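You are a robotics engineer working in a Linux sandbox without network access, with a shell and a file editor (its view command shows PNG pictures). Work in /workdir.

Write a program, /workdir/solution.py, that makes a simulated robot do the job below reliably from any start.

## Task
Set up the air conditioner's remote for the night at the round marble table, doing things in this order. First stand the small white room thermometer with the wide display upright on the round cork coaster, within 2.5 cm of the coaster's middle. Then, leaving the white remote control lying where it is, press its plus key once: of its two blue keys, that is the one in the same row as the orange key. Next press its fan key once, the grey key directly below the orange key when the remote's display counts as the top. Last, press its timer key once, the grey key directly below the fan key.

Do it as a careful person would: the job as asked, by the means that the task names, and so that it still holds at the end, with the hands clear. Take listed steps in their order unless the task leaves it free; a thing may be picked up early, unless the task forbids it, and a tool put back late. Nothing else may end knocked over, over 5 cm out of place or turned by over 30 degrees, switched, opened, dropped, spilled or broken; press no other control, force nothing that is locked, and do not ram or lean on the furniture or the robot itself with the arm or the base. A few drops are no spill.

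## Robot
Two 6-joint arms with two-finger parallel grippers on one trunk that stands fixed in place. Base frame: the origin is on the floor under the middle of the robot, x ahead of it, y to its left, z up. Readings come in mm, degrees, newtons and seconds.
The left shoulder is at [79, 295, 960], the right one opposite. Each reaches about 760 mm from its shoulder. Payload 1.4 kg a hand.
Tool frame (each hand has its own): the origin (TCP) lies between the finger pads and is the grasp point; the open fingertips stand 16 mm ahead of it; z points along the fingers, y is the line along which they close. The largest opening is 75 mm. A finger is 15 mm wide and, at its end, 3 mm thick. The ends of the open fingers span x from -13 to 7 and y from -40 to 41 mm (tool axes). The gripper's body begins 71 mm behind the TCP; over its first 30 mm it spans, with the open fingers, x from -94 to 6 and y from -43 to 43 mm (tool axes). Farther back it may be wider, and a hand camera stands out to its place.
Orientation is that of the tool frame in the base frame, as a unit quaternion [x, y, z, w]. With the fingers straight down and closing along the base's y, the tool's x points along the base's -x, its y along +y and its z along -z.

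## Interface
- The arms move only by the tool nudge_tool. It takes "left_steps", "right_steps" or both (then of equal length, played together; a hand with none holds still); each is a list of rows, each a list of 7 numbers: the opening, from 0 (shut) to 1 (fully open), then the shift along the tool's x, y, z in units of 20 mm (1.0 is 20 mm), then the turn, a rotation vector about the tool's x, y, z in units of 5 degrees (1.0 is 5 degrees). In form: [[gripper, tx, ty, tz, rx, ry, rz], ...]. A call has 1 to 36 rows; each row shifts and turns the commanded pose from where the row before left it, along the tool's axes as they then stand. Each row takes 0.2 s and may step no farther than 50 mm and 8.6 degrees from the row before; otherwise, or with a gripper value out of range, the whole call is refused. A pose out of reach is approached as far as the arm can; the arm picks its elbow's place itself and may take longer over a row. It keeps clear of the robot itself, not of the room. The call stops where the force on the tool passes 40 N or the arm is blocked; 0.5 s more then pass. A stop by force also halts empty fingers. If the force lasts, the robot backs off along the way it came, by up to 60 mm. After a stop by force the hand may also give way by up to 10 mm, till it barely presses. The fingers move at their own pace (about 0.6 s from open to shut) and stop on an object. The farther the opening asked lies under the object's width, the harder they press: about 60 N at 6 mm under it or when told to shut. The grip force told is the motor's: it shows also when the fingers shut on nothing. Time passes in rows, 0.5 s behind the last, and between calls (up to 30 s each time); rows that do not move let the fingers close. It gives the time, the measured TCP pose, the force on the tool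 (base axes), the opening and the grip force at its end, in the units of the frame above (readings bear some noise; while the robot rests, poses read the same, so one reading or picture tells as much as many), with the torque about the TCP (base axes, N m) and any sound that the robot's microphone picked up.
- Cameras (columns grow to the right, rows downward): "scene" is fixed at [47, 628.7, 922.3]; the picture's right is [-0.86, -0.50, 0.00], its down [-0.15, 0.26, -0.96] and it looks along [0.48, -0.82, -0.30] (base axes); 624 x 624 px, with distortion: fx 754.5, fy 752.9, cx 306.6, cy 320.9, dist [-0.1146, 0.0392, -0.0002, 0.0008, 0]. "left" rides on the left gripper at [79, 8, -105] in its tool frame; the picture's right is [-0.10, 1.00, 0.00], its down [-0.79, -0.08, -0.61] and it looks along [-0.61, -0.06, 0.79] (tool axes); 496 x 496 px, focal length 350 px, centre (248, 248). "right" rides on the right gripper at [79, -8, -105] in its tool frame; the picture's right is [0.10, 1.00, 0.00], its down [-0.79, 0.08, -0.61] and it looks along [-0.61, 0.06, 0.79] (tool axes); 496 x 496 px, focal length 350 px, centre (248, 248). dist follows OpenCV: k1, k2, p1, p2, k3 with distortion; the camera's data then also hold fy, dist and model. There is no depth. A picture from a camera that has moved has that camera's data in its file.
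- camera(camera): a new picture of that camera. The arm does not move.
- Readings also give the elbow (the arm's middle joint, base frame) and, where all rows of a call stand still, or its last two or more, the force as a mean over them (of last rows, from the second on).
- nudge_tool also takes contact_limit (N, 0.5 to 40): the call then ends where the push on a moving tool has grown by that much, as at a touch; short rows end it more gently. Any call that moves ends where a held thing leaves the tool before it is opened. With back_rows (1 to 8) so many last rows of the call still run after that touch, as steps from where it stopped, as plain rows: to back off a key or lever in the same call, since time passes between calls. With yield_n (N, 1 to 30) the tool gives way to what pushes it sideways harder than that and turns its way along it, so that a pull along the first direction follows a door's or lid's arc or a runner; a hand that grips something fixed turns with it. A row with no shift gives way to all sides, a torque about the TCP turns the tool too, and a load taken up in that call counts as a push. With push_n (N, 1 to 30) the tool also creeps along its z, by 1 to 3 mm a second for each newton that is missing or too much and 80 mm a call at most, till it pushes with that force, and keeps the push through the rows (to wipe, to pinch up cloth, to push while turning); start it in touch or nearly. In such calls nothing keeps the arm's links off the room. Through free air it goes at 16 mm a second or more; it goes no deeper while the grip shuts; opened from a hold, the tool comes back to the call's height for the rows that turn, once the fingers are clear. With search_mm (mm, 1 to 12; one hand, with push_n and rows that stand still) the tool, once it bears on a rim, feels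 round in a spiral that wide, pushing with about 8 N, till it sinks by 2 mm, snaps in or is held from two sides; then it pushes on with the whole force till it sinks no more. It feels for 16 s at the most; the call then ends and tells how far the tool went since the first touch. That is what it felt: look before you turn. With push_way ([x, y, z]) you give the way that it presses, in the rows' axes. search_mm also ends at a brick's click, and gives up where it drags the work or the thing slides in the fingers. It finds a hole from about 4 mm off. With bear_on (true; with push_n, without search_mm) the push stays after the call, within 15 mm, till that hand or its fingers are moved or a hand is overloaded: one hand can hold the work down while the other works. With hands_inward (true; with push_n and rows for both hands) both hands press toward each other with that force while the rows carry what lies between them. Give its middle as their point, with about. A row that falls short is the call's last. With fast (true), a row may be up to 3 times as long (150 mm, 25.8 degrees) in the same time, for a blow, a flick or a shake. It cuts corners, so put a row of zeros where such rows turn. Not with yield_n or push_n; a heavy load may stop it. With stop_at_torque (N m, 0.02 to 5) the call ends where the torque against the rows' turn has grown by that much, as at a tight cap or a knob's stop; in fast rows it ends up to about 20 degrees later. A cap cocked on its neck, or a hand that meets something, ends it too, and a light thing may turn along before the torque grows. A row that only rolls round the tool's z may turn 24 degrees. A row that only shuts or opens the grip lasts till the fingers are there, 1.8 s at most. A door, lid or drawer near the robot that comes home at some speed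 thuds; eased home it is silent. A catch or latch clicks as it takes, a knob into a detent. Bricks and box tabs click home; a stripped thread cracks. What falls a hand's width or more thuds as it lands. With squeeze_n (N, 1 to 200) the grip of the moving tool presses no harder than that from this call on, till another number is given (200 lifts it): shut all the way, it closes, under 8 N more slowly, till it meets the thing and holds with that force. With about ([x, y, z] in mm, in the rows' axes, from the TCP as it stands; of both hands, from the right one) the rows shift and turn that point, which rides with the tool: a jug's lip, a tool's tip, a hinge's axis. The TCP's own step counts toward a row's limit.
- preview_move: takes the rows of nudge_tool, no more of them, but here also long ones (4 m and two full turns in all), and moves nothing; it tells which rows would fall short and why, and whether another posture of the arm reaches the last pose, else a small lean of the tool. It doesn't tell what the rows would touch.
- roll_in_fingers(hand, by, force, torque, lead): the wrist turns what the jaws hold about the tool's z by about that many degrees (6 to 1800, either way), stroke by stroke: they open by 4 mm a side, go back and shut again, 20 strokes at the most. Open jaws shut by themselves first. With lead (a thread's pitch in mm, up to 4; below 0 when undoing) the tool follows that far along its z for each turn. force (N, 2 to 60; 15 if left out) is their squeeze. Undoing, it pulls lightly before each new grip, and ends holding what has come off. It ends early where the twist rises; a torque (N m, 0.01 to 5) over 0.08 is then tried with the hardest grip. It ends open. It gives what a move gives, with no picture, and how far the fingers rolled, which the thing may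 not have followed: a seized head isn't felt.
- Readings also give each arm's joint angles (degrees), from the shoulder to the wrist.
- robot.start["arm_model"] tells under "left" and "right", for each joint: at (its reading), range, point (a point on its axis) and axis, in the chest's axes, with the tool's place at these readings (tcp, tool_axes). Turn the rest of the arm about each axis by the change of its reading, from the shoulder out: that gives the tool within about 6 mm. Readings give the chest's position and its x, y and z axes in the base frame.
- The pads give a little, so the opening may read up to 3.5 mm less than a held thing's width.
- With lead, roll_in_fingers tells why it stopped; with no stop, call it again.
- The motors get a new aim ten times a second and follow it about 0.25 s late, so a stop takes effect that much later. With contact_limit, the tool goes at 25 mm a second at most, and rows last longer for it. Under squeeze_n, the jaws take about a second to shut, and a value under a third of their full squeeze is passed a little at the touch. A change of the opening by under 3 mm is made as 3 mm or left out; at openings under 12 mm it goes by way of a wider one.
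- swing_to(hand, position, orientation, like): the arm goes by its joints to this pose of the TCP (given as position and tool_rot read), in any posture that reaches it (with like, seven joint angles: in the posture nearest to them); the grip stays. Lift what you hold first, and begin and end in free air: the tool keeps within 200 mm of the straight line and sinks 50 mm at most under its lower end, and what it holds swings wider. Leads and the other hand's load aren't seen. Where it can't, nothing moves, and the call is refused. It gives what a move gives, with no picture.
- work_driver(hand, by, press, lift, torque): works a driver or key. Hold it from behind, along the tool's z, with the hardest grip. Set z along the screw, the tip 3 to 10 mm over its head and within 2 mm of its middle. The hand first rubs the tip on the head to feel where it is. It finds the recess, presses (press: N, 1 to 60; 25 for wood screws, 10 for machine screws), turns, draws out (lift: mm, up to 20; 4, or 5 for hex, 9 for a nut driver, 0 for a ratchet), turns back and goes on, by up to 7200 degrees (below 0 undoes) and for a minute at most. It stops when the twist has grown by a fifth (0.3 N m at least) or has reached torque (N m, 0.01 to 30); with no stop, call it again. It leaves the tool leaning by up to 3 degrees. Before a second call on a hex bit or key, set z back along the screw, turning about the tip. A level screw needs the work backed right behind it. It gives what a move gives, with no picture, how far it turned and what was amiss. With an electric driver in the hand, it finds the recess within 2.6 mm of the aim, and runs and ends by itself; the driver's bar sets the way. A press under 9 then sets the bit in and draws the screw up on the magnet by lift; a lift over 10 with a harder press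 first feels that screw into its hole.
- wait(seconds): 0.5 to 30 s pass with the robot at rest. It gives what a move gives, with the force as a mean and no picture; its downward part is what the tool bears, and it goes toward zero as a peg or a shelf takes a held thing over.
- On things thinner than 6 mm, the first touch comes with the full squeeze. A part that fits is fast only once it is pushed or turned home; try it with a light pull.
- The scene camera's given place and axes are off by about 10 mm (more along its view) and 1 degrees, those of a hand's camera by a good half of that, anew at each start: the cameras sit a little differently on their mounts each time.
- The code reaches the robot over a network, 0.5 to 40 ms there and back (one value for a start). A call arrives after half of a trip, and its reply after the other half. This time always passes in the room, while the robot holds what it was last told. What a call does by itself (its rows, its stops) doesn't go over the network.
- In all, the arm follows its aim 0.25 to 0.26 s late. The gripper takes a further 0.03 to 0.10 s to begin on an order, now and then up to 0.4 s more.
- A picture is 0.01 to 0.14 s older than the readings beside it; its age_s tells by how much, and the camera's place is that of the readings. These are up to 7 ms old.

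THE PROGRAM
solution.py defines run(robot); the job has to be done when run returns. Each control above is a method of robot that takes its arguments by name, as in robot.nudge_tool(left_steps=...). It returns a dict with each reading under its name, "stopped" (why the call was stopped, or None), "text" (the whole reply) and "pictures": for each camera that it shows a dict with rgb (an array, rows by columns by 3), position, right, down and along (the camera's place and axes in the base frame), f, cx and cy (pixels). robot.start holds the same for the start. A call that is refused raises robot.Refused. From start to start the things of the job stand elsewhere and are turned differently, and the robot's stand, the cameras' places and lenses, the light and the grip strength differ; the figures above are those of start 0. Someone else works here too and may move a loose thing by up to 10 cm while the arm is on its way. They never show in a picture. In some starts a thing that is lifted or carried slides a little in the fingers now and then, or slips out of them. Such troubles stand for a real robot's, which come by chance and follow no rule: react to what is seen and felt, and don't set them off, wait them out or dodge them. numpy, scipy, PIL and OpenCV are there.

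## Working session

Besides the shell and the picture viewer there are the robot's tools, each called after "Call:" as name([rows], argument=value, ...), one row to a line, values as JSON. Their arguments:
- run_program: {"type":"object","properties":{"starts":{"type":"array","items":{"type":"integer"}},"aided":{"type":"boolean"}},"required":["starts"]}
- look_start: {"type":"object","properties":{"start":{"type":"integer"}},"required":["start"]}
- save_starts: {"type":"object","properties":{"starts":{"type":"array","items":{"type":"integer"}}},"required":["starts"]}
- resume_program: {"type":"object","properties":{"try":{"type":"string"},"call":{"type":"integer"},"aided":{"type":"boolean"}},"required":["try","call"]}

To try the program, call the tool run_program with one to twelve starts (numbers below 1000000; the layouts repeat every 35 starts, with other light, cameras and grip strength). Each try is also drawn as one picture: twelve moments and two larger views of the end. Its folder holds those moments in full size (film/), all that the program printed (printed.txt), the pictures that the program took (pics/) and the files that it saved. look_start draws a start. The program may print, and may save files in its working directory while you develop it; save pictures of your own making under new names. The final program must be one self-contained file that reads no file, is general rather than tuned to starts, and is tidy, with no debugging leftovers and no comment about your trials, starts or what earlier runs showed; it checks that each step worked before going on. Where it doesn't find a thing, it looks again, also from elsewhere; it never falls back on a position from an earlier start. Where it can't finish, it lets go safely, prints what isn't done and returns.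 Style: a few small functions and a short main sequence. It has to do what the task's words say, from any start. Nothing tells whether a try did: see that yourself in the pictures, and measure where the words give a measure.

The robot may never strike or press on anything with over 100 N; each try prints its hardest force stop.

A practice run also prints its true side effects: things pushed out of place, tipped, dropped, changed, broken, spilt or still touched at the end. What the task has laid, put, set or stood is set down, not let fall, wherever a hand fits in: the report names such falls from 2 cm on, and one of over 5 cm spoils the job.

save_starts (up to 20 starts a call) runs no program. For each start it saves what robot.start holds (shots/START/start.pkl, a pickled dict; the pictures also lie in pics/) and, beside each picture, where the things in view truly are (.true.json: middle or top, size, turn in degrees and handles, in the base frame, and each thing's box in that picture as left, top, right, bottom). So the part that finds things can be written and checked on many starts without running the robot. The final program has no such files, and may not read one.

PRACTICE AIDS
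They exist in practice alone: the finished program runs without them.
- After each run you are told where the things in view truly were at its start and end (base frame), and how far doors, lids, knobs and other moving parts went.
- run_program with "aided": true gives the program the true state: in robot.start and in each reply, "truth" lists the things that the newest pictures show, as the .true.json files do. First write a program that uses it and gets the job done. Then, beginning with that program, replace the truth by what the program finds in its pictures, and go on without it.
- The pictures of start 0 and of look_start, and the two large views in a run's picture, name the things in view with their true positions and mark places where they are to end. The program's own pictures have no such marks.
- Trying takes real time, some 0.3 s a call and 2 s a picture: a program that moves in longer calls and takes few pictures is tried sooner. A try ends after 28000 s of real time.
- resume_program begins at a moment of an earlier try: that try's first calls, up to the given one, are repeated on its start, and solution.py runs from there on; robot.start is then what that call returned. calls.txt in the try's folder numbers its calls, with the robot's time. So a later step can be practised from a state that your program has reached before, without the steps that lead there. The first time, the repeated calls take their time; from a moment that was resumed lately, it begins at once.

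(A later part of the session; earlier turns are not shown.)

Call:
run_program(starts=[257,258,259,260,261,262,263,264,265,266,267])

```text
start 257: the program ran to its end; ended at 87 s after 78 calls; force stops 0; side effects: none; picture: runs/043_start257/film.png
truly, at the start (base frame, mm): room thermometer middle [320.0, 0.0, 592.0], turned -90.0 degrees; coaster top [515.0, 67.0, 556.0], turned -3.0 degrees; white remote plus key middle [468.0, -79.0, 573.0], slid to -0.0 (shut 0.0, open 1.0); white remote fan key middle [446.0, -45.0, 573.0], slid to -0.0 (shut 0.0, open 1.0); white remote timer key middle [427.0, -46.0, 573.0], slid to -0.0 (shut 0.0, open 1.0); white remote light key middle [429.0, -82.0, 573.0], slid to -0.0 (shut 0.0, open 1.0); white remote minus key middle [448.0, -80.0, 573.0], slid to -0.0 (shut 0.0, open 1.0); white remote turbo key middle [428.0, -64.0, 573.0], slid to -0.0 (shut 0.0, open 1.0); white remote swing key middle [447.0, -63.0, 573.0], slid to -0.0 (shut 0.0, open 1.0); white remote mode key middle [467.0, -61.0, 573.0], slid to -0.0 (shut 0.0, open 1.0); white remote control middle [447.0, -63.0, 561.0], turned -86.0 degrees; white remote power key middle [466.0, -44.0, 573.0], slid to -0.0 (shut 0.0, open 1.0); coaster middle [515.0, 67.0, 553.0], turned -3.0 degrees; round marble table middle [494.0, -32.0, 275.0], turned -90.0 degrees; remote stand middle [674.0, -112.0, 600.0], turned -90.0 degrees
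truly, at the end (base frame, mm): room thermometer middle [517.0, 70.0, 598.0], turned -24.0 degrees; coaster top [515.0, 67.0, 556.0], turned -3.0 degrees; white remote plus key middle [468.0, -79.0, 573.0], slid to -0.0 (shut 0.0, open 1.0); white remote fan key middle [446.0, -45.0, 573.0], slid to -0.0 (shut 0.0, open 1.0); white remote timer key middle [427.0, -46.0, 573.0], slid to -0.0 (shut 0.0, open 1.0); white remote light key middle [429.0, -82.0, 573.0], slid to -0.0 (shut 0.0, open 1.0); white remote minus key middle [448.0, -80.0, 573.0], slid to -0.0 (shut 0.0, open 1.0); white remote turbo key middle [428.0, -64.0, 573.0], slid to -0.0 (shut 0.0, open 1.0); white remote swing key middle [447.0, -63.0, 573.0], slid to -0.0 (shut 0.0, open 1.0); white remote mode key middle [467.0, -61.0, 573.0], slid to -0.0 (shut 0.0, open 1.0); white remote control middle [447.0, -63.0, 561.0], turned -86.0 degrees; white remote power key middle [466.0, -44.0, 573.0], slid to -0.0 (shut 0.0, open 1.0); coaster middle [515.0, 67.0, 553.0], turned -3.0 degrees; remote stand middle [674.0, -112.0, 600.0], turned -90.0 degrees
truly, parts that move: white remote plus key slides from 0 (shut) to 1 (open) mm: -0 at the start, -0 to 1.2 on the way, -0 at the end; white remote fan key slides from 0 (shut) to 1 (open) mm: -0 at the start, -0 to 1.2 on the way, -0 at the end; white remote timer key slides from 0 (shut) to 1 (open) mm: -0 at the start, -0 to 1.2 on the way, -0 at the end; white remote light key slides from 0 (shut) to 1 (open) mm: -0 at the start, -0 to -0 on the way, -0 at the end; white remote minus key slides from 0 (shut) to 1 (open) mm: -0 at the start, -0 to -0 on the way, -0 at the end; white remote turbo key slides from 0 (shut) to 1 (open) mm: -0 at the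 start, -0 to -0 on the way, -0 at the end; white remote swing key slides from 0 (shut) to 1 (open) mm: -0 at the start, -0 to -0 on the way, -0 at the end; white remote mode key slides from 0 (shut) to 1 (open) mm: -0 at the start, -0 to -0 on the way, -0 at the end

start 258: the program ran to its end; ended at 113 s after 94 calls; force stops 0; side effects: none; picture: runs/043_start258/film.png
truly, at the start (base frame, mm): room thermometer middle [430.0, 31.0, 592.0], turned -90.0 degrees; coaster top [642.0, 40.0, 556.0], turned -80.0 degrees; white remote plus key middle [518.0, -129.0, 573.0], slid to -0.0 (shut 0.0, open 1.0); white remote fan key middle [496.0, -95.0, 573.0], slid to -0.0 (shut 0.0, open 1.0); white remote timer key middle [477.0, -96.0, 573.0], slid to -0.0 (shut 0.0, open 1.0); white remote light key middle [479.0, -132.0, 573.0], slid to -0.0 (shut 0.0, open 1.0); white remote turbo key middle [478.0, -114.0, 573.0], slid to -0.0 (shut 0.0, open 1.0); white remote battery lid middle [448.0, -116.0, 552.0], slid to 0.0 (shut 0.0, open 54.0); white remote minus key middle [498.0, -130.0, 573.0], slid to -0.0 (shut 0.0, open 1.0); white remote swing key middle [497.0, -113.0, 573.0], slid to -0.0 (shut 0.0, open 1.0); white remote mode key middle [517.0, -111.0, 573.0], slid to -0.0 (shut 0.0, open 1.0); white remote control middle [497.0, -113.0, 561.0], turned -86.0 degrees; white remote power key middle [516.0, -94.0, 573.0], slid to -0.0 (shut 0.0, open 1.0); round marble table middle [544.0, -82.0, 275.0], turned -90.0 degrees; coaster middle [642.0, 40.0, 553.0], turned -80.0 degrees; remote stand middle [724.0, -162.0, 600.0], turned -90.0 degrees
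truly, at the end (base frame, mm): room thermometer middle [647.0, 38.0, 598.0], turned -23.0 degrees; coaster top [642.0, 40.0, 556.0], turned -80.0 degrees; white remote plus key middle [518.0, -129.0, 573.0], slid to -0.0 (shut 0.0, open 1.0); white remote fan key middle [496.0, -95.0, 573.0], slid to -0.0 (shut 0.0, open 1.0); white remote timer key middle [477.0, -96.0, 573.0], slid to -0.0 (shut 0.0, open 1.0); white remote light key middle [479.0, -131.0, 573.0], slid to -0.0 (shut 0.0, open 1.0); white remote minus key middle [498.0, -130.0, 573.0], slid to -0.0 (shut 0.0, open 1.0); white remote turbo key middle [478.0, -114.0, 573.0], slid to -0.0 (shut 0.0, open 1.0); white remote swing key middle [497.0, -113.0, 573.0], slid to -0.0 (shut 0.0, open 1.0); white remote battery lid middle [448.0, -116.0, 552.0], slid to 0.0 (shut 0.0, open 54.0); white remote mode key middle [517.0, -111.0, 573.0], slid to -0.0 (shut 0.0, open 1.0); white remote control middle [498.0, -113.0, 561.0], turned -86.0 degrees; white remote power key middle [516.0, -94.0, 573.0], slid to -0.0 (shut 0.0, open 1.0); round marble table middle [544.0, -82.0, 275.0], turned -90.0 degrees
truly, parts that move: white remote plus key slides from 0 (shut) to 1 (open) mm: -0 at the start, -0 to 1.2 on the way, -0 at the end; white remote fan key slides from 0 (shut) to 1 (open) mm: -0 at the start, -0 to 1.2 on the way, -0 at the end; white remote timer key slides from 0 (shut) to 1 (open) mm: -0 at the start, -0 to 1.2 on the way, -0 at the end; white remote light key slides from 0 (shut) to 1 (open) mm: -0 at the start, -0 to -0 on the way, -0 at the end; white remote turbo key slides from 0 (shut) to 1 (open) mm: -0 at the start, -0 to -0 on the way, -0 at the end; white remote battery lid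 slides from 0 (shut) to 54 (open) mm: 0 at the start, 0 to 0 on the way, 0 at the end; white remote minus key slides from 0 (shut) to 1 (open) mm: -0 at the start, -0 to -0 on the way, -0 at the end; white remote swing key slides from 0 (shut) to 1 (open) mm: -0 at the start, -0 to -0 on the way, -0 at the end
Starting over: the thermometer is no longer where it was.

start 259: the program ran to its end; ended at 94 s after 81 calls; force stops 0; side effects: none; picture: runs/043_start259/film.png
truly, at the start (base frame, mm): room thermometer middle [341.0, 39.0, 592.0], turned -90.0 degrees; coaster top [593.0, 74.0, 556.0], turned 82.0 degrees; white remote plus key middle [468.0, -79.0, 573.0], slid to -0.0 (shut 0.0, open 1.0); white remote fan key middle [446.0, -45.0, 573.0], slid to -0.0 (shut 0.0, open 1.0); white remote timer key middle [427.0, -46.0, 573.0], slid to -0.0 (shut 0.0, open 1.0); white remote power key middle [466.0, -44.0, 573.0], slid to -0.0 (shut 0.0, open 1.0); white remote turbo key middle [428.0, -64.0, 573.0], slid to -0.0 (shut 0.0, open 1.0); coaster middle [593.0, 74.0, 553.0], turned 82.0 degrees; white remote swing key middle [447.0, -63.0, 573.0], slid to -0.0 (shut 0.0, open 1.0); white remote mode key middle [467.0, -61.0, 573.0], slid to -0.0 (shut 0.0, open 1.0); white remote light key middle [429.0, -82.0, 573.0], slid to -0.0 (shut 0.0, open 1.0); white remote control middle [447.0, -63.0, 561.0], turned -86.0 degrees; white remote minus key middle [448.0, -80.0, 573.0], slid to -0.0 (shut 0.0, open 1.0); round marble table middle [494.0, -32.0, 275.0], turned -90.0 degrees; remote stand middle [674.0, -112.0, 600.0], turned -90.0 degrees
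truly, at the end (base frame, mm): room thermometer middle [596.0, 75.0, 598.0], turned -23.0 degrees; coaster top [593.0, 74.0, 556.0], turned 82.0 degrees; white remote plus key middle [468.0, -79.0, 573.0], slid to -0.0 (shut 0.0, open 1.0); white remote fan key middle [446.0, -45.0, 573.0], slid to -0.0 (shut 0.0, open 1.0); white remote timer key middle [427.0, -47.0, 573.0], slid to -0.0 (shut 0.0, open 1.0); white remote light key middle [429.0, -82.0, 573.0], slid to -0.0 (shut 0.0, open 1.0); white remote minus key middle [448.0, -80.0, 573.0], slid to -0.0 (shut 0.0, open 1.0); white remote turbo key middle [428.0, -64.0, 573.0], slid to -0.0 (shut 0.0, open 1.0); white remote swing key middle [447.0, -63.0, 573.0], slid to -0.0 (shut 0.0, open 1.0); white remote mode key middle [467.0, -61.0, 573.0], slid to -0.0 (shut 0.0, open 1.0); white remote control middle [447.0, -63.0, 561.0], turned -86.0 degrees; white remote power key middle [466.0, -44.0, 573.0], slid to -0.0 (shut 0.0, open 1.0); coaster middle [593.0, 74.0, 553.0], turned 82.0 degrees; remote stand middle [674.0, -112.0, 600.0], turned -90.0 degrees
truly, parts that move: white remote plus key slides from 0 (shut) to 1 (open) mm: -0 at the start, -0 to 1.2 on the way, -0 at the end; white remote fan key slides from 0 (shut) to 1 (open) mm: -0 at the start, -0 to 1.2 on the way, -0 at the end; white remote timer key slides from 0 (shut) to 1 (open) mm: -0 at the start, -0 to 1.2 on the way, -0 at the end; white remote power key slides from 0 (shut) to 1 (open) mm: -0 at the start, -0 to -0 on the way, -0 at the end; white remote turbo key slides from 0 (shut) to 1 (open) mm: -0 at the start, -0 to -0 on the way, -0 at the end; white remote swing key slides from 0 (shut) to 1 (open) mm: -0 at the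 start, -0 to -0 on the way, -0 at the end; white remote mode key slides from 0 (shut) to 1 (open) mm: -0 at the start, -0 to -0 on the way, -0 at the end; white remote light key slides from 0 (shut) to 1 (open) mm: -0 at the start, -0 to -0 on the way, -0 at the end

start 260: the program ran to its end; ended at 102 s after 88 calls; force stops 0; side effects: none; picture: runs/043_start260/film.png
truly, at the start (base frame, mm): room thermometer middle [339.0, 38.0, 592.0], turned -90.0 degrees; coaster top [546.0, 80.0, 556.0], turned 31.0 degrees; white remote plus key middle [418.0, -79.0, 573.0], slid to -0.0 (shut 0.0, open 1.0); white remote fan key middle [396.0, -45.0, 573.0], slid to -0.0 (shut 0.0, open 1.0); white remote timer key middle [377.0, -46.0, 573.0], slid to -0.0 (shut 0.0, open 1.0); white remote light key middle [379.0, -81.0, 573.0], slid to -0.0 (shut 0.0, open 1.0); white remote minus key middle [398.0, -80.0, 573.0], slid to -0.0 (shut 0.0, open 1.0); white remote turbo key middle [378.0, -64.0, 573.0], slid to -0.0 (shut 0.0, open 1.0); white remote swing key middle [397.0, -63.0, 573.0], slid to -0.0 (shut 0.0, open 1.0); white remote mode key middle [417.0, -61.0, 573.0], slid to -0.0 (shut 0.0, open 1.0); white remote power key middle [416.0, -44.0, 573.0], slid to -0.0 (shut 0.0, open 1.0); white remote control middle [397.0, -63.0, 561.0], turned -86.0 degrees; coaster middle [546.0, 80.0, 553.0], turned 31.0 degrees; round marble table middle [444.0, -32.0, 275.0], turned -90.0 degrees; remote stand middle [624.0, -112.0, 600.0], turned -90.0 degrees
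truly, at the end (base frame, mm): room thermometer middle [553.0, 77.0, 598.0], turned -27.0 degrees; coaster top [546.0, 80.0, 556.0], turned 31.0 degrees; white remote plus key middle [418.0, -79.0, 573.0], slid to -0.0 (shut 0.0, open 1.0); white remote fan key middle [396.0, -45.0, 573.0], slid to -0.0 (shut 0.0, open 1.0); white remote timer key middle [377.0, -46.0, 573.0], slid to -0.0 (shut 0.0, open 1.0); white remote light key middle [379.0, -81.0, 573.0], slid to -0.0 (shut 0.0, open 1.0); white remote minus key middle [398.0, -80.0, 573.0], slid to -0.0 (shut 0.0, open 1.0); white remote turbo key middle [378.0, -64.0, 573.0], slid to -0.0 (shut 0.0, open 1.0); white remote swing key middle [397.0, -63.0, 573.0], slid to -0.0 (shut 0.0, open 1.0); white remote mode key middle [417.0, -61.0, 573.0], slid to -0.0 (shut 0.0, open 1.0); white remote control middle [398.0, -63.0, 561.0], turned -86.0 degrees; white remote power key middle [416.0, -44.0, 573.0], slid to -0.0 (shut 0.0, open 1.0); coaster middle [546.0, 80.0, 553.0], turned 31.0 degrees; remote stand middle [624.0, -112.0, 600.0], turned -90.0 degrees; round marble table middle [444.0, -32.0, 275.0], turned -90.0 degrees
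truly, parts that move: white remote plus key slides from 0 (shut) to 1 (open) mm: -0 at the start, -0 to 1.2 on the way, -0 at the end; white remote fan key slides from 0 (shut) to 1 (open) mm: -0 at the start, -0 to 1.2 on the way, -0 at the end; white remote timer key slides from 0 (shut) to 1 (open) mm: -0 at the start, -0 to 1.2 on the way, -0 at the end; white remote light key slides from 0 (shut) to 1 (open) mm: -0 at the start, -0 to -0 on the way, -0 at the end; white remote minus key slides from 0 (shut) to 1 (open) mm: -0 at the start, -0 to -0 on the way, -0 at the end; white remote turbo key slides from 0 (shut) to 1 (open) mm: -0 at the start, -0 to -0 on the way, -0 at the end; white remote swing key slides from 0 (shut) to 1 (open) mm: -0 at the start, -0 to -0 on the way, -0 at the end; white remote mode key slides from 0 (shut) to 1 (open) mm: -0 at the start, -0 to -0 on the way, -0 at the end
Starting over: the thermometer is no longer where it was.

start 261: the program ran to its end; ended at 94 s after 82 calls; force stops 0; side effects: none; picture: runs/043_start261/film.png
truly, at the start (base frame, mm): room thermometer middle [423.0, 131.0, 592.0], turned -90.0 degrees; coaster top [654.0, 63.0, 556.0], turned 151.0 degrees; white remote plus key middle [518.0, -79.0, 573.0], slid to -0.0 (shut 0.0, open 1.0); white remote fan key middle [496.0, -45.0, 573.0], slid to -0.0 (shut 0.0, open 1.0); white remote timer key middle [477.0, -46.0, 573.0], slid to -0.0 (shut 0.0, open 1.0); white remote light key middle [479.0, -81.0, 573.0], slid to -0.0 (shut 0.0, open 1.0); white remote minus key middle [498.0, -80.0, 573.0], slid to -0.0 (shut 0.0, open 1.0); white remote turbo key middle [478.0, -64.0, 573.0], slid to -0.0 (shut 0.0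, open 1.0); white remote swing key middle [497.0, -63.0, 573.0], slid to -0.0 (shut 0.0, open 1.0); white remote mode key middle [517.0, -61.0, 573.0], slid to -0.0 (shut 0.0, open 1.0); white remote control middle [497.0, -63.0, 561.0], turned -86.0 degrees; white remote power key middle [516.0, -44.0, 573.0], slid to -0.0 (shut 0.0, open 1.0); coaster middle [654.0, 63.0, 553.0], turned 151.0 degrees; remote stand middle [725.0, -112.0, 600.0], turned -90.0 degrees; round marble table middle [545.0, -32.0, 275.0], turned -90.0 degrees
truly, at the end (base frame, mm): room thermometer middle [656.0, 66.0, 598.0], turned -19.0 degrees; coaster top [654.0, 63.0, 556.0], turned 151.0 degrees; white remote plus key middle [518.0, -79.0, 573.0], slid to -0.0 (shut 0.0, open 1.0); white remote fan key middle [496.0, -45.0, 573.0], slid to -0.0 (shut 0.0, open 1.0); white remote timer key middle [477.0, -46.0, 573.0], slid to -0.0 (shut 0.0, open 1.0); white remote light key middle [479.0, -81.0, 573.0], slid to -0.0 (shut 0.0, open 1.0); white remote minus key middle [498.0, -80.0, 573.0], slid to -0.0 (shut 0.0, open 1.0); white remote turbo key middle [478.0, -64.0, 573.0], slid to -0.0 (shut 0.0, open 1.0); white remote swing key middle [497.0, -63.0, 573.0], slid to -0.0 (shut 0.0, open 1.0); white remote mode key middle [517.0, -61.0, 573.0], slid to -0.0 (shut 0.0, open 1.0); white remote control middle [497.0, -63.0, 561.0], turned -86.0 degrees; white remote power key middle [516.0, -44.0, 573.0], slid to -0.0 (shut 0.0, open 1.0); coaster middle [654.0, 63.0, 553.0], turned 151.0 degrees
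truly, parts that move: white remote plus key slides from 0 (shut) to 1 (open) mm: -0 at the start, -0 to 1.2 on the way, -0 at the end; white remote fan key slides from 0 (shut) to 1 (open) mm: -0 at the start, -0 to 1.2 on the way, -0 at the end; white remote timer key slides from 0 (shut) to 1 (open) mm: -0 at the start, -0 to 1.2 on the way, -0 at the end; white remote light key slides from 0 (shut) to 1 (open) mm: -0 at the start, -0 to -0 on the way, -0 at the end; white remote minus key slides from 0 (shut) to 1 (open) mm: -0 at the start, -0 to -0 on the way, -0 at the end; white remote turbo key slides from 0 (shut) to 1 (open) mm: -0 at the start, -0 to -0 on the way, -0 at the end; white remote swing key slides from 0 (shut) to 1 (open) mm: -0 at the start, -0 to -0 on the way, -0 at the end; white remote mode key slides from 0 (shut) to 1 (open) mm: -0 at the start, -0 to -0 on the way, -0 at the end

start 262: the program ran to its end; ended at 98 s after 84 calls; force stops 0; side effects: none; picture: runs/043_start262/film.png
truly, at the start (base frame, mm): room thermometer middle [303.0, 60.0, 592.0], turned -90.0 degrees; coaster top [437.0, 84.0, 556.0], turned -85.0 degrees; white remote plus key middle [468.0, -79.0, 573.0], slid to -0.0 (shut 0.0, open 1.0); white remote fan key middle [446.0, -45.0, 573.0], slid to -0.0 (shut 0.0, open 1.0); white remote timer key middle [427.0, -46.0, 573.0], slid to -0.0 (shut 0.0, open 1.0); white remote light key middle [429.0, -82.0, 573.0], slid to -0.0 (shut 0.0, open 1.0); white remote minus key middle [448.0, -80.0, 573.0], slid to -0.0 (shut 0.0, open 1.0); white remote turbo key middle [428.0, -64.0, 573.0], slid to -0.0 (shut 0.0, open 1.0); white remote swing key middle [447.0, -63.0, 573.0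], slid to -0.0 (shut 0.0, open 1.0); white remote mode key middle [467.0, -61.0, 573.0], slid to -0.0 (shut 0.0, open 1.0); white remote control middle [447.0, -63.0, 561.0], turned -86.0 degrees; white remote power key middle [466.0, -44.0, 573.0], slid to -0.0 (shut 0.0, open 1.0); coaster middle [437.0, 84.0, 553.0], turned -85.0 degrees; round marble table middle [494.0, -32.0, 275.0], turned -90.0 degrees; remote stand middle [674.0, -112.0, 600.0], turned -90.0 degrees
truly, at the end (base frame, mm): room thermometer middle [443.0, 82.0, 598.0], turned -32.0 degrees; coaster top [437.0, 84.0, 556.0], turned -85.0 degrees; white remote plus key middle [468.0, -79.0, 573.0], slid to -0.0 (shut 0.0, open 1.0); white remote fan key middle [446.0, -45.0, 573.0], slid to -0.0 (shut 0.0, open 1.0); white remote timer key middle [427.0, -47.0, 573.0], slid to -0.0 (shut 0.0, open 1.0); white remote light key middle [429.0, -82.0, 573.0], slid to -0.0 (shut 0.0, open 1.0); white remote minus key middle [448.0, -80.0, 573.0], slid to -0.0 (shut 0.0, open 1.0); white remote turbo key middle [428.0, -64.0, 573.0], slid to -0.0 (shut 0.0, open 1.0); white remote swing key middle [447.0, -63.0, 573.0], slid to -0.0 (shut 0.0, open 1.0); white remote mode key middle [467.0, -61.0, 573.0], slid to -0.0 (shut 0.0, open 1.0); coaster middle [437.0, 84.0, 553.0], turned -85.0 degrees; white remote battery lid middle [398.0, -66.0, 552.0], slid to 0.0 (shut 0.0, open 54.0); white remote control middle [447.0, -63.0, 561.0], turned -86.0 degrees; white remote power key middle [466.0, -44.0, 573.0], slid to -0.0 (shut 0.0, open 1.0); remote stand middle [674.0, -112.0, 600.0], turned -90.0 degrees
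truly, parts that move: white remote plus key slides from 0 (shut) to 1 (open) mm: -0 at the start, -0 to 1.2 on the way, -0 at the end; white remote fan key slides from 0 (shut) to 1 (open) mm: -0 at the start, -0 to 1.2 on the way, -0 at the end; white remote timer key slides from 0 (shut) to 1 (open) mm: -0 at the start, -0 to 1.2 on the way, -0 at the end; white remote light key slides from 0 (shut) to 1 (open) mm: -0 at the start, -0 to -0 on the way, -0 at the end; white remote minus key slides from 0 (shut) to 1 (open) mm: -0 at the start, -0 to -0 on the way, -0 at the end; white remote turbo key slides from 0 (shut) to 1 (open) mm: -0 at the start, -0 to -0 on the way, -0 at the end; white remote swing key slides from 0 (shut) to 1 (open) mm: -0 at the start, -0 to -0 on the way, -0 at the end; white remote mode key slides from 0 (shut) to 1 (open) mm: -0 at the start, -0 to -0 on the way, -0 at the end

start 263: the program ran to its end; ended at 98 s after 84 calls; force stops 0; side effects: none; picture: runs/043_start263/film.png
truly, at the start (base frame, mm): room thermometer middle [386.0, 157.0, 592.0], turned -90.0 degrees; coaster top [660.0, 57.0, 556.0], turned -99.0 degrees; white remote plus key middle [468.0, -79.0, 573.0], slid to -0.0 (shut 0.0, open 1.0); white remote fan key middle [446.0, -45.0, 573.0], slid to -0.0 (shut 0.0, open 1.0); white remote timer key middle [427.0, -46.0, 573.0], slid to -0.0 (shut 0.0, open 1.0); white remote power key middle [466.0, -44.0, 573.0], slid to -0.0 (shut 0.0, open 1.0); white remote turbo key middle [428.0, -64.0, 573.0], slid to -0.0 (shut 0.0, open 1.0); white remote swing key middle [447.0, -63.0, 573.0], slid to -0.0 (shut 0.0, open 1.0); white remote light key middle [429.0, -82.0, 573.0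], slid to -0.0 (shut 0.0, open 1.0); white remote mode key middle [467.0, -61.0, 573.0], slid to -0.0 (shut 0.0, open 1.0); white remote minus key middle [448.0, -80.0, 573.0], slid to -0.0 (shut 0.0, open 1.0); white remote control middle [447.0, -63.0, 561.0], turned -86.0 degrees; round marble table middle [494.0, -32.0, 275.0], turned -90.0 degrees; coaster middle [660.0, 57.0, 553.0], turned -99.0 degrees; remote stand middle [674.0, -112.0, 600.0], turned -90.0 degrees
truly, at the end (base frame, mm): room thermometer middle [666.0, 55.0, 598.0], turned -22.0 degrees; coaster top [660.0, 57.0, 556.0], turned -99.0 degrees; white remote plus key middle [468.0, -79.0, 573.0], slid to -0.0 (shut 0.0, open 1.0); white remote fan key middle [446.0, -45.0, 573.0], slid to -0.0 (shut 0.0, open 1.0); white remote timer key middle [427.0, -47.0, 573.0], slid to -0.0 (shut 0.0, open 1.0); white remote light key middle [429.0, -82.0, 573.0], slid to -0.0 (shut 0.0, open 1.0); white remote minus key middle [448.0, -80.0, 573.0], slid to -0.0 (shut 0.0, open 1.0); white remote turbo key middle [428.0, -64.0, 573.0], slid to -0.0 (shut 0.0, open 1.0); white remote swing key middle [447.0, -63.0, 573.0], slid to -0.0 (shut 0.0, open 1.0); white remote mode key middle [467.0, -61.0, 573.0], slid to -0.0 (shut 0.0, open 1.0); white remote control middle [447.0, -63.0, 561.0], turned -86.0 degrees; white remote power key middle [466.0, -44.0, 573.0], slid to -0.0 (shut 0.0, open 1.0); remote stand middle [674.0, -112.0, 600.0], turned -90.0 degrees
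truly, parts that move: white remote plus key slides from 0 (shut) to 1 (open) mm: -0 at the start, -0 to 1.2 on the way, -0 at the end; white remote fan key slides from 0 (shut) to 1 (open) mm: -0 at the start, -0 to 1.2 on the way, -0 at the end; white remote timer key slides from 0 (shut) to 1 (open) mm: -0 at the start, -0 to 1.2 on the way, -0 at the end; white remote power key slides from 0 (shut) to 1 (open) mm: -0 at the start, -0 to -0 on the way, -0 at the end; white remote turbo key slides from 0 (shut) to 1 (open) mm: -0 at the start, -0 to -0 on the way, -0 at the end; white remote swing key slides from 0 (shut) to 1 (open) mm: -0 at the start, -0 to -0 on the way, -0 at the end; white remote light key slides from 0 (shut) to 1 (open) mm: -0 at the start, -0 to -0 on the way, -0 at the end; white remote mode key slides from 0 (shut) to 1 (open) mm: -0 at the start, -0 to -0 on the way, -0 at the end

start 264: the program ran to its end; ended at 93 s after 81 calls; force stops 0; side effects: none; picture: runs/043_start264/film.png
truly, at the start (base frame, mm): room thermometer middle [487.0, 66.0, 592.0], turned -90.0 degrees; coaster top [610.0, 40.0, 556.0], turned -91.0 degrees; white remote plus key middle [468.0, -129.0, 573.0], slid to -0.0 (shut 0.0, open 1.0); white remote fan key middle [446.0, -95.0, 573.0], slid to -0.0 (shut 0.0, open 1.0); white remote timer key middle [427.0, -96.0, 573.0], slid to -0.0 (shut 0.0, open 1.0); white remote light key middle [429.0, -132.0, 573.0], slid to -0.0 (shut 0.0, open 1.0); white remote turbo key middle [428.0, -114.0, 573.0], slid to -0.0 (shut 0.0, open 1.0); white remote minus key middle [448.0, -130.0, 573.0], slid to -0.0 (shut 0.0, open 1.0); white remote swing key middle [447.0, -113.0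, 573.0], slid to -0.0 (shut 0.0, open 1.0); white remote battery lid middle [398.0, -116.0, 552.0], slid to 0.0 (shut 0.0, open 54.0); white remote mode key middle [467.0, -111.0, 573.0], slid to -0.0 (shut 0.0, open 1.0); white remote control middle [447.0, -113.0, 561.0], turned -86.0 degrees; white remote power key middle [466.0, -94.0, 573.0], slid to -0.0 (shut 0.0, open 1.0); round marble table middle [494.0, -82.0, 275.0], turned -90.0 degrees; coaster middle [610.0, 40.0, 553.0], turned -91.0 degrees; remote stand middle [674.0, -162.0, 600.0], turned -90.0 degrees
truly, at the end (base frame, mm): room thermometer middle [615.0, 37.0, 598.0], turned -27.0 degrees; coaster top [610.0, 40.0, 556.0], turned -91.0 degrees; white remote plus key middle [468.0, -129.0, 573.0], slid to -0.0 (shut 0.0, open 1.0); white remote fan key middle [446.0, -95.0, 573.0], slid to -0.0 (shut 0.0, open 1.0); white remote timer key middle [427.0, -96.0, 573.0], slid to -0.0 (shut 0.0, open 1.0); white remote light key middle [429.0, -132.0, 573.0], slid to -0.0 (shut 0.0, open 1.0); white remote minus key middle [448.0, -130.0, 573.0], slid to -0.0 (shut 0.0, open 1.0); white remote turbo key middle [428.0, -114.0, 573.0], slid to -0.0 (shut 0.0, open 1.0); white remote swing key middle [447.0, -113.0, 573.0], slid to -0.0 (shut 0.0, open 1.0); white remote mode key middle [467.0, -111.0, 573.0], slid to -0.0 (shut 0.0, open 1.0); white remote battery lid middle [398.0, -116.0, 552.0], slid to 0.0 (shut 0.0, open 54.0); white remote control middle [447.0, -113.0, 561.0], turned -86.0 degrees; white remote power key middle [466.0, -94.0, 573.0], slid to -0.0 (shut 0.0, open 1.0); remote stand middle [674.0, -162.0, 600.0], turned -90.0 degrees; round marble table middle [494.0, -82.0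, 275.0], turned -90.0 degrees
truly, parts that move: white remote plus key slides from 0 (shut) to 1 (open) mm: -0 at the start, -0 to 1.2 on the way, -0 at the end; white remote fan key slides from 0 (shut) to 1 (open) mm: -0 at the start, -0 to 1.2 on the way, -0 at the end; white remote timer key slides from 0 (shut) to 1 (open) mm: -0 at the start, -0 to 1.2 on the way, -0 at the end; white remote light key slides from 0 (shut) to 1 (open) mm: -0 at the start, -0 to -0 on the way, -0 at the end; white remote turbo key slides from 0 (shut) to 1 (open) mm: -0 at the start, -0 to -0 on the way, -0 at the end; white remote minus key slides from 0 (shut) to 1 (open) mm: -0 at the start, -0 to -0 on the way, -0 at the end; white remote swing key slides from 0 (shut) to 1 (open) mm: -0 at the start, -0 to -0 on the way, -0 at the end; white remote battery lid slides from 0 (shut) to 54 (open) mm: 0 at the start, 0 to 0 on the way, 0 at the end

start 265: the program ran to its end; ended at 93 s after 82 calls; force stops 0; side effects: none; picture: runs/043_start265/film.png
truly, at the start (base frame, mm): room thermometer middle [459.0, 62.0, 592.0], turned -90.0 degrees; coaster top [598.0, 87.0, 556.0], turned 141.0 degrees; white remote plus key middle [468.0, -79.0, 573.0], slid to -0.0 (shut 0.0, open 1.0); white remote fan key middle [446.0, -45.0, 573.0], slid to -0.0 (shut 0.0, open 1.0); white remote timer key middle [427.0, -46.0, 573.0], slid to -0.0 (shut 0.0, open 1.0); white remote light key middle [429.0, -82.0, 573.0], slid to -0.0 (shut 0.0, open 1.0); white remote turbo key middle [428.0, -64.0, 573.0], slid to -0.0 (shut 0.0, open 1.0); white remote minus key middle [448.0, -80.0, 573.0], slid to -0.0 (shut 0.0, open 1.0); white remote swing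 key middle [447.0, -63.0, 573.0], slid to -0.0 (shut 0.0, open 1.0); white remote mode key middle [467.0, -61.0, 573.0], slid to -0.0 (shut 0.0, open 1.0); white remote control middle [447.0, -63.0, 561.0], turned -86.0 degrees; white remote power key middle [466.0, -44.0, 573.0], slid to -0.0 (shut 0.0, open 1.0); coaster middle [598.0, 87.0, 553.0], turned 141.0 degrees; round marble table middle [494.0, -32.0, 275.0], turned -90.0 degrees; remote stand middle [674.0, -112.0, 600.0], turned -90.0 degrees
truly, at the end (base frame, mm): room thermometer middle [606.0, 82.0, 598.0], turned -24.0 degrees; coaster top [598.0, 87.0, 556.0], turned 141.0 degrees; white remote plus key middle [468.0, -79.0, 573.0], slid to -0.0 (shut 0.0, open 1.0); white remote fan key middle [446.0, -45.0, 573.0], slid to -0.0 (shut 0.0, open 1.0); white remote timer key middle [427.0, -47.0, 573.0], slid to -0.0 (shut 0.0, open 1.0); white remote light key middle [429.0, -82.0, 573.0], slid to -0.0 (shut 0.0, open 1.0); white remote minus key middle [448.0, -80.0, 573.0], slid to -0.0 (shut 0.0, open 1.0); white remote turbo key middle [428.0, -64.0, 573.0], slid to -0.0 (shut 0.0, open 1.0); white remote swing key middle [447.0, -63.0, 573.0], slid to -0.0 (shut 0.0, open 1.0); white remote mode key middle [467.0, -61.0, 573.0], slid to -0.0 (shut 0.0, open 1.0); white remote control middle [447.0, -63.0, 561.0], turned -86.0 degrees; white remote power key middle [465.0, -44.0, 573.0], slid to -0.0 (shut 0.0, open 1.0); coaster middle [598.0, 87.0, 553.0], turned 141.0 degrees; remote stand middle [674.0, -112.0, 600.0], turned -90.0 degrees
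truly, parts that move: white remote plus key slides from 0 (shut) to 1 (open) mm: -0 at the start, -0 to 1.2 on the way, -0 at the end; white remote fan key slides from 0 (shut) to 1 (open) mm: -0 at the start, -0 to 1.2 on the way, -0 at the end; white remote timer key slides from 0 (shut) to 1 (open) mm: -0 at the start, -0 to 1.2 on the way, -0 at the end; white remote light key slides from 0 (shut) to 1 (open) mm: -0 at the start, -0 to -0 on the way, -0 at the end; white remote turbo key slides from 0 (shut) to 1 (open) mm: -0 at the start, -0 to -0 on the way, -0 at the end; white remote minus key slides from 0 (shut) to 1 (open) mm: -0 at the start, -0 to -0 on the way, -0 at the end; white remote swing key slides from 0 (shut) to 1 (open) mm: -0 at the start, -0 to -0 on the way, -0 at the end; white remote mode key slides from 0 (shut) to 1 (open) mm: -0 at the start, -0 to -0 on the way, -0 at the end

start 266: the program ran to its end; ended at 126 s after 113 calls; force stops 0; side effects: none; picture: runs/043_start266/film.png
truly, at the start (base frame, mm): room thermometer middle [398.0, 179.0, 592.0], turned -90.0 degrees; coaster top [572.0, 120.0, 556.0], turned -3.0 degrees; white remote plus key middle [468.0, -29.0, 573.0], slid to -0.0 (shut 0.0, open 1.0); white remote fan key middle [446.0, 5.0, 573.0], slid to -0.0 (shut 0.0, open 1.0); white remote timer key middle [427.0, 4.0, 573.0], slid to -0.0 (shut 0.0, open 1.0); white remote light key middle [429.0, -32.0, 573.0], slid to -0.0 (shut 0.0, open 1.0); white remote minus key middle [448.0, -30.0, 573.0], slid to -0.0 (shut 0.0, open 1.0); white remote turbo key middle [428.0, -14.0, 573.0], slid to -0.0 (shut 0.0, open 1.0); white remote swing key middle [447.0, -13.0, 573.0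], slid to -0.0 (shut 0.0, open 1.0); white remote mode key middle [467.0, -11.0, 573.0], slid to -0.0 (shut 0.0, open 1.0); white remote control middle [447.0, -13.0, 561.0], turned -86.0 degrees; white remote power key middle [466.0, 6.0, 573.0], slid to -0.0 (shut 0.0, open 1.0); round marble table middle [495.0, 18.0, 275.0], turned -90.0 degrees; remote stand middle [674.0, -62.0, 600.0], turned -90.0 degrees; coaster middle [572.0, 120.0, 553.0], turned -3.0 degrees
truly, at the end (base frame, mm): room thermometer middle [574.0, 119.0, 598.0], turned -18.0 degrees; white remote plus key middle [468.0, -29.0, 573.0], slid to -0.0 (shut 0.0, open 1.0); white remote fan key middle [446.0, 5.0, 573.0], slid to -0.0 (shut 0.0, open 1.0); white remote light key middle [429.0, -32.0, 573.0], slid to -0.0 (shut 0.0, open 1.0); white remote minus key middle [448.0, -30.0, 573.0], slid to -0.0 (shut 0.0, open 1.0); coaster middle [572.0, 120.0, 553.0], turned -3.0 degrees; white remote turbo key middle [428.0, -14.0, 573.0], slid to -0.0 (shut 0.0, open 1.0); white remote swing key middle [447.0, -13.0, 573.0], slid to -0.0 (shut 0.0, open 1.0); white remote mode key middle [467.0, -11.0, 573.0], slid to -0.0 (shut 0.0, open 1.0); white remote power key middle [466.0, 6.0, 573.0], slid to -0.0 (shut 0.0, open 1.0); white remote control middle [448.0, -13.0, 561.0], turned -86.0 degrees
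truly, parts that move: white remote plus key slides from 0 (shut) to 1 (open) mm: -0 at the start, -0 to 1.2 on the way, -0 at the end; white remote fan key slides from 0 (shut) to 1 (open) mm: -0 at the start, -0 to 1.2 on the way, -0 at the end; white remote timer key slides from 0 (shut) to 1 (open) mm: -0 at the start, -0 to 1.2 on the way, -0 at the end; white remote light key slides from 0 (shut) to 1 (open) mm: -0 at the start, -0 to -0 on the way, -0 at the end; white remote minus key slides from 0 (shut) to 1 (open) mm: -0 at the start, -0 to -0 on the way, -0 at the end; white remote turbo key slides from 0 (shut) to 1 (open) mm: -0 at the start, -0 to -0 on the way, -0 at the end; white remote swing key slides from 0 (shut) to 1 (open) mm: -0 at the start, -0 to -0 on the way, -0 at the end; white remote mode key slides from 0 (shut) to 1 (open) mm: -0 at the start, -0 to -0 on the way, -0 at the end
Starting over: the thermometer has slid or swung too far in the fingers.

start 267: the program ran to its end; ended at 106 s after 89 calls; force stops 0; side effects: none; picture: runs/043_start267/film.png
truly, at the start (base frame, mm): room thermometer middle [404.0, 29.0, 592.0], turned -90.0 degrees; coaster top [614.0, 63.0, 556.0], turned 104.0 degrees; white remote plus key middle [418.0, -129.0, 573.0], slid to -0.0 (shut 0.0, open 1.0); white remote fan key middle [396.0, -95.0, 573.0], slid to -0.0 (shut 0.0, open 1.0); white remote timer key middle [377.0, -96.0, 573.0], slid to -0.0 (shut 0.0, open 1.0); white remote light key middle [379.0, -131.0, 573.0], slid to -0.0 (shut 0.0, open 1.0); white remote minus key middle [398.0, -130.0, 573.0], slid to -0.0 (shut 0.0, open 1.0); white remote turbo key middle [378.0, -114.0, 573.0], slid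 to -0.0 (shut 0.0, open 1.0); white remote swing key middle [397.0, -113.0, 573.0], slid to -0.0 (shut 0.0, open 1.0); white remote mode key middle [417.0, -111.0, 573.0], slid to -0.0 (shut 0.0, open 1.0); white remote power key middle [416.0, -94.0, 573.0], slid to -0.0 (shut 0.0, open 1.0); white remote control middle [397.0, -113.0, 561.0], turned -86.0 degrees; round marble table middle [444.0, -82.0, 275.0], turned -90.0 degrees; remote stand middle [624.0, -162.0, 600.0], turned -90.0 degrees; coaster middle [614.0, 63.0, 553.0], turned 104.0 degrees
truly, at the end (base frame, mm): room thermometer middle [618.0, 63.0, 598.0], turned -21.0 degrees; coaster top [614.0, 63.0, 556.0], turned 104.0 degrees; white remote plus key middle [418.0, -129.0, 573.0], slid to -0.0 (shut 0.0, open 1.0); white remote fan key middle [396.0, -95.0, 573.0], slid to -0.0 (shut 0.0, open 1.0); white remote timer key middle [377.0, -96.0, 573.0], slid to -0.0 (shut 0.0, open 1.0); white remote light key middle [379.0, -132.0, 573.0], slid to -0.0 (shut 0.0, open 1.0); white remote minus key middle [398.0, -130.0, 573.0], slid to -0.0 (shut 0.0, open 1.0); white remote turbo key middle [378.0, -114.0, 573.0], slid to -0.0 (shut 0.0, open 1.0); white remote swing key middle [397.0, -113.0, 573.0], slid to -0.0 (shut 0.0, open 1.0); white remote mode key middle [417.0, -111.0, 573.0], slid to -0.0 (shut 0.0, open 1.0); white remote control middle [397.0, -113.0, 561.0], turned -86.0 degrees; white remote power key middle [416.0, -94.0, 573.0], slid to -0.0 (shut 0.0, open 1.0); remote stand middle [624.0, -162.0, 600.0], turned -90.0 degrees; round marble table middle [444.0, -82.0, 275.0], turned -90.0 degrees; coaster middle [614.0, 63.0, 553.0], turned 104.0 degrees
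truly, parts that move: white remote plus key slides from 0 (shut) to 1 (open) mm: -0 at the start, -0 to 1.2 on the way, -0 at the end; white remote fan key slides from 0 (shut) to 1 (open) mm: -0 at the start, -0 to 1.2 on the way, -0 at the end; white remote timer key slides from 0 (shut) to 1 (open) mm: -0 at the start, -0 to 1.2 on the way, -0 at the end; white remote light key slides from 0 (shut) to 1 (open) mm: -0 at the start, -0 to -0 on the way, -0 at the end; white remote minus key slides from 0 (shut) to 1 (open) mm: -0 at the start, -0 to -0 on the way, -0 at the end; white remote turbo key slides from 0 (shut) to 1 (open) mm: -0 at the start, -0 to -0 on the way, -0 at the end; white remote swing key slides from 0 (shut) to 1 (open) mm: -0 at the start, -0 to -0 on the way, -0 at the end; white remote mode key slides from 0 (shut) to 1 (open) mm: -0 at the start, -0 to -0 on the way, -0 at the end
Starting over: the thermometer is no longer where it was.
```

```bash
cd /workdir && diff solution.py final_v2.py && echo same && wc -l solution.py && ls | head -100
```

```text
same
731 solution.py
ba_remote.pkl
ba_remote.py
ba_remote2.py
ba_th.py
build.sh
cal1.py
cal2.py
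cal3.py
cal4.py
chk.py
core.py
dbg.py
disp.py
exp1.py
exp10.py
exp11.py
exp12.py
exp13.py
exp14.py
exp15.py
exp16.py
exp17.py
exp18.py
exp19.py
exp2.py
exp20.py
exp3.py
exp4.py
exp5.py
exp6.py
exp7.py
exp8.py
exp9.py
explib.py
false.pkl
fcand.pkl
final_v1.py
final_v2.py
fing.pkl
fingres.pkl
frows.pkl
gate.pkl
hand.py
hand_019.py
hand_025.py
hand_034.py
kin.py
lg.sh
mont.py
mp.py
ov.py
pics
replay.py
res.py
runs
shots
solution.py
st.py
st2.py
st3.py
st4.py
st5.py
st6.py
start0
steps.py
steps_019.py
steps_025.py
steps_030.py
steps_034.py
steps_old.py
summ.py
t_clear.py
t_dbg.py
t_det.py
t_false.py
t_false2.py
t_fing.py
t_fing2.py
t_fing3.py
t_fing4.py
t_fing5.py
t_fing6.py
t_g.py
t_gate.py
t_gate2.py
t_hold.py
t_mv.py
t_rem.py
t_sc.py
t_sv.py
t_tab.py
t_th.py
t_tr.py
tail.py
vis.py
vis_019.py
vis_025.py
vis_034.py
vis_old.py
vw.py
```

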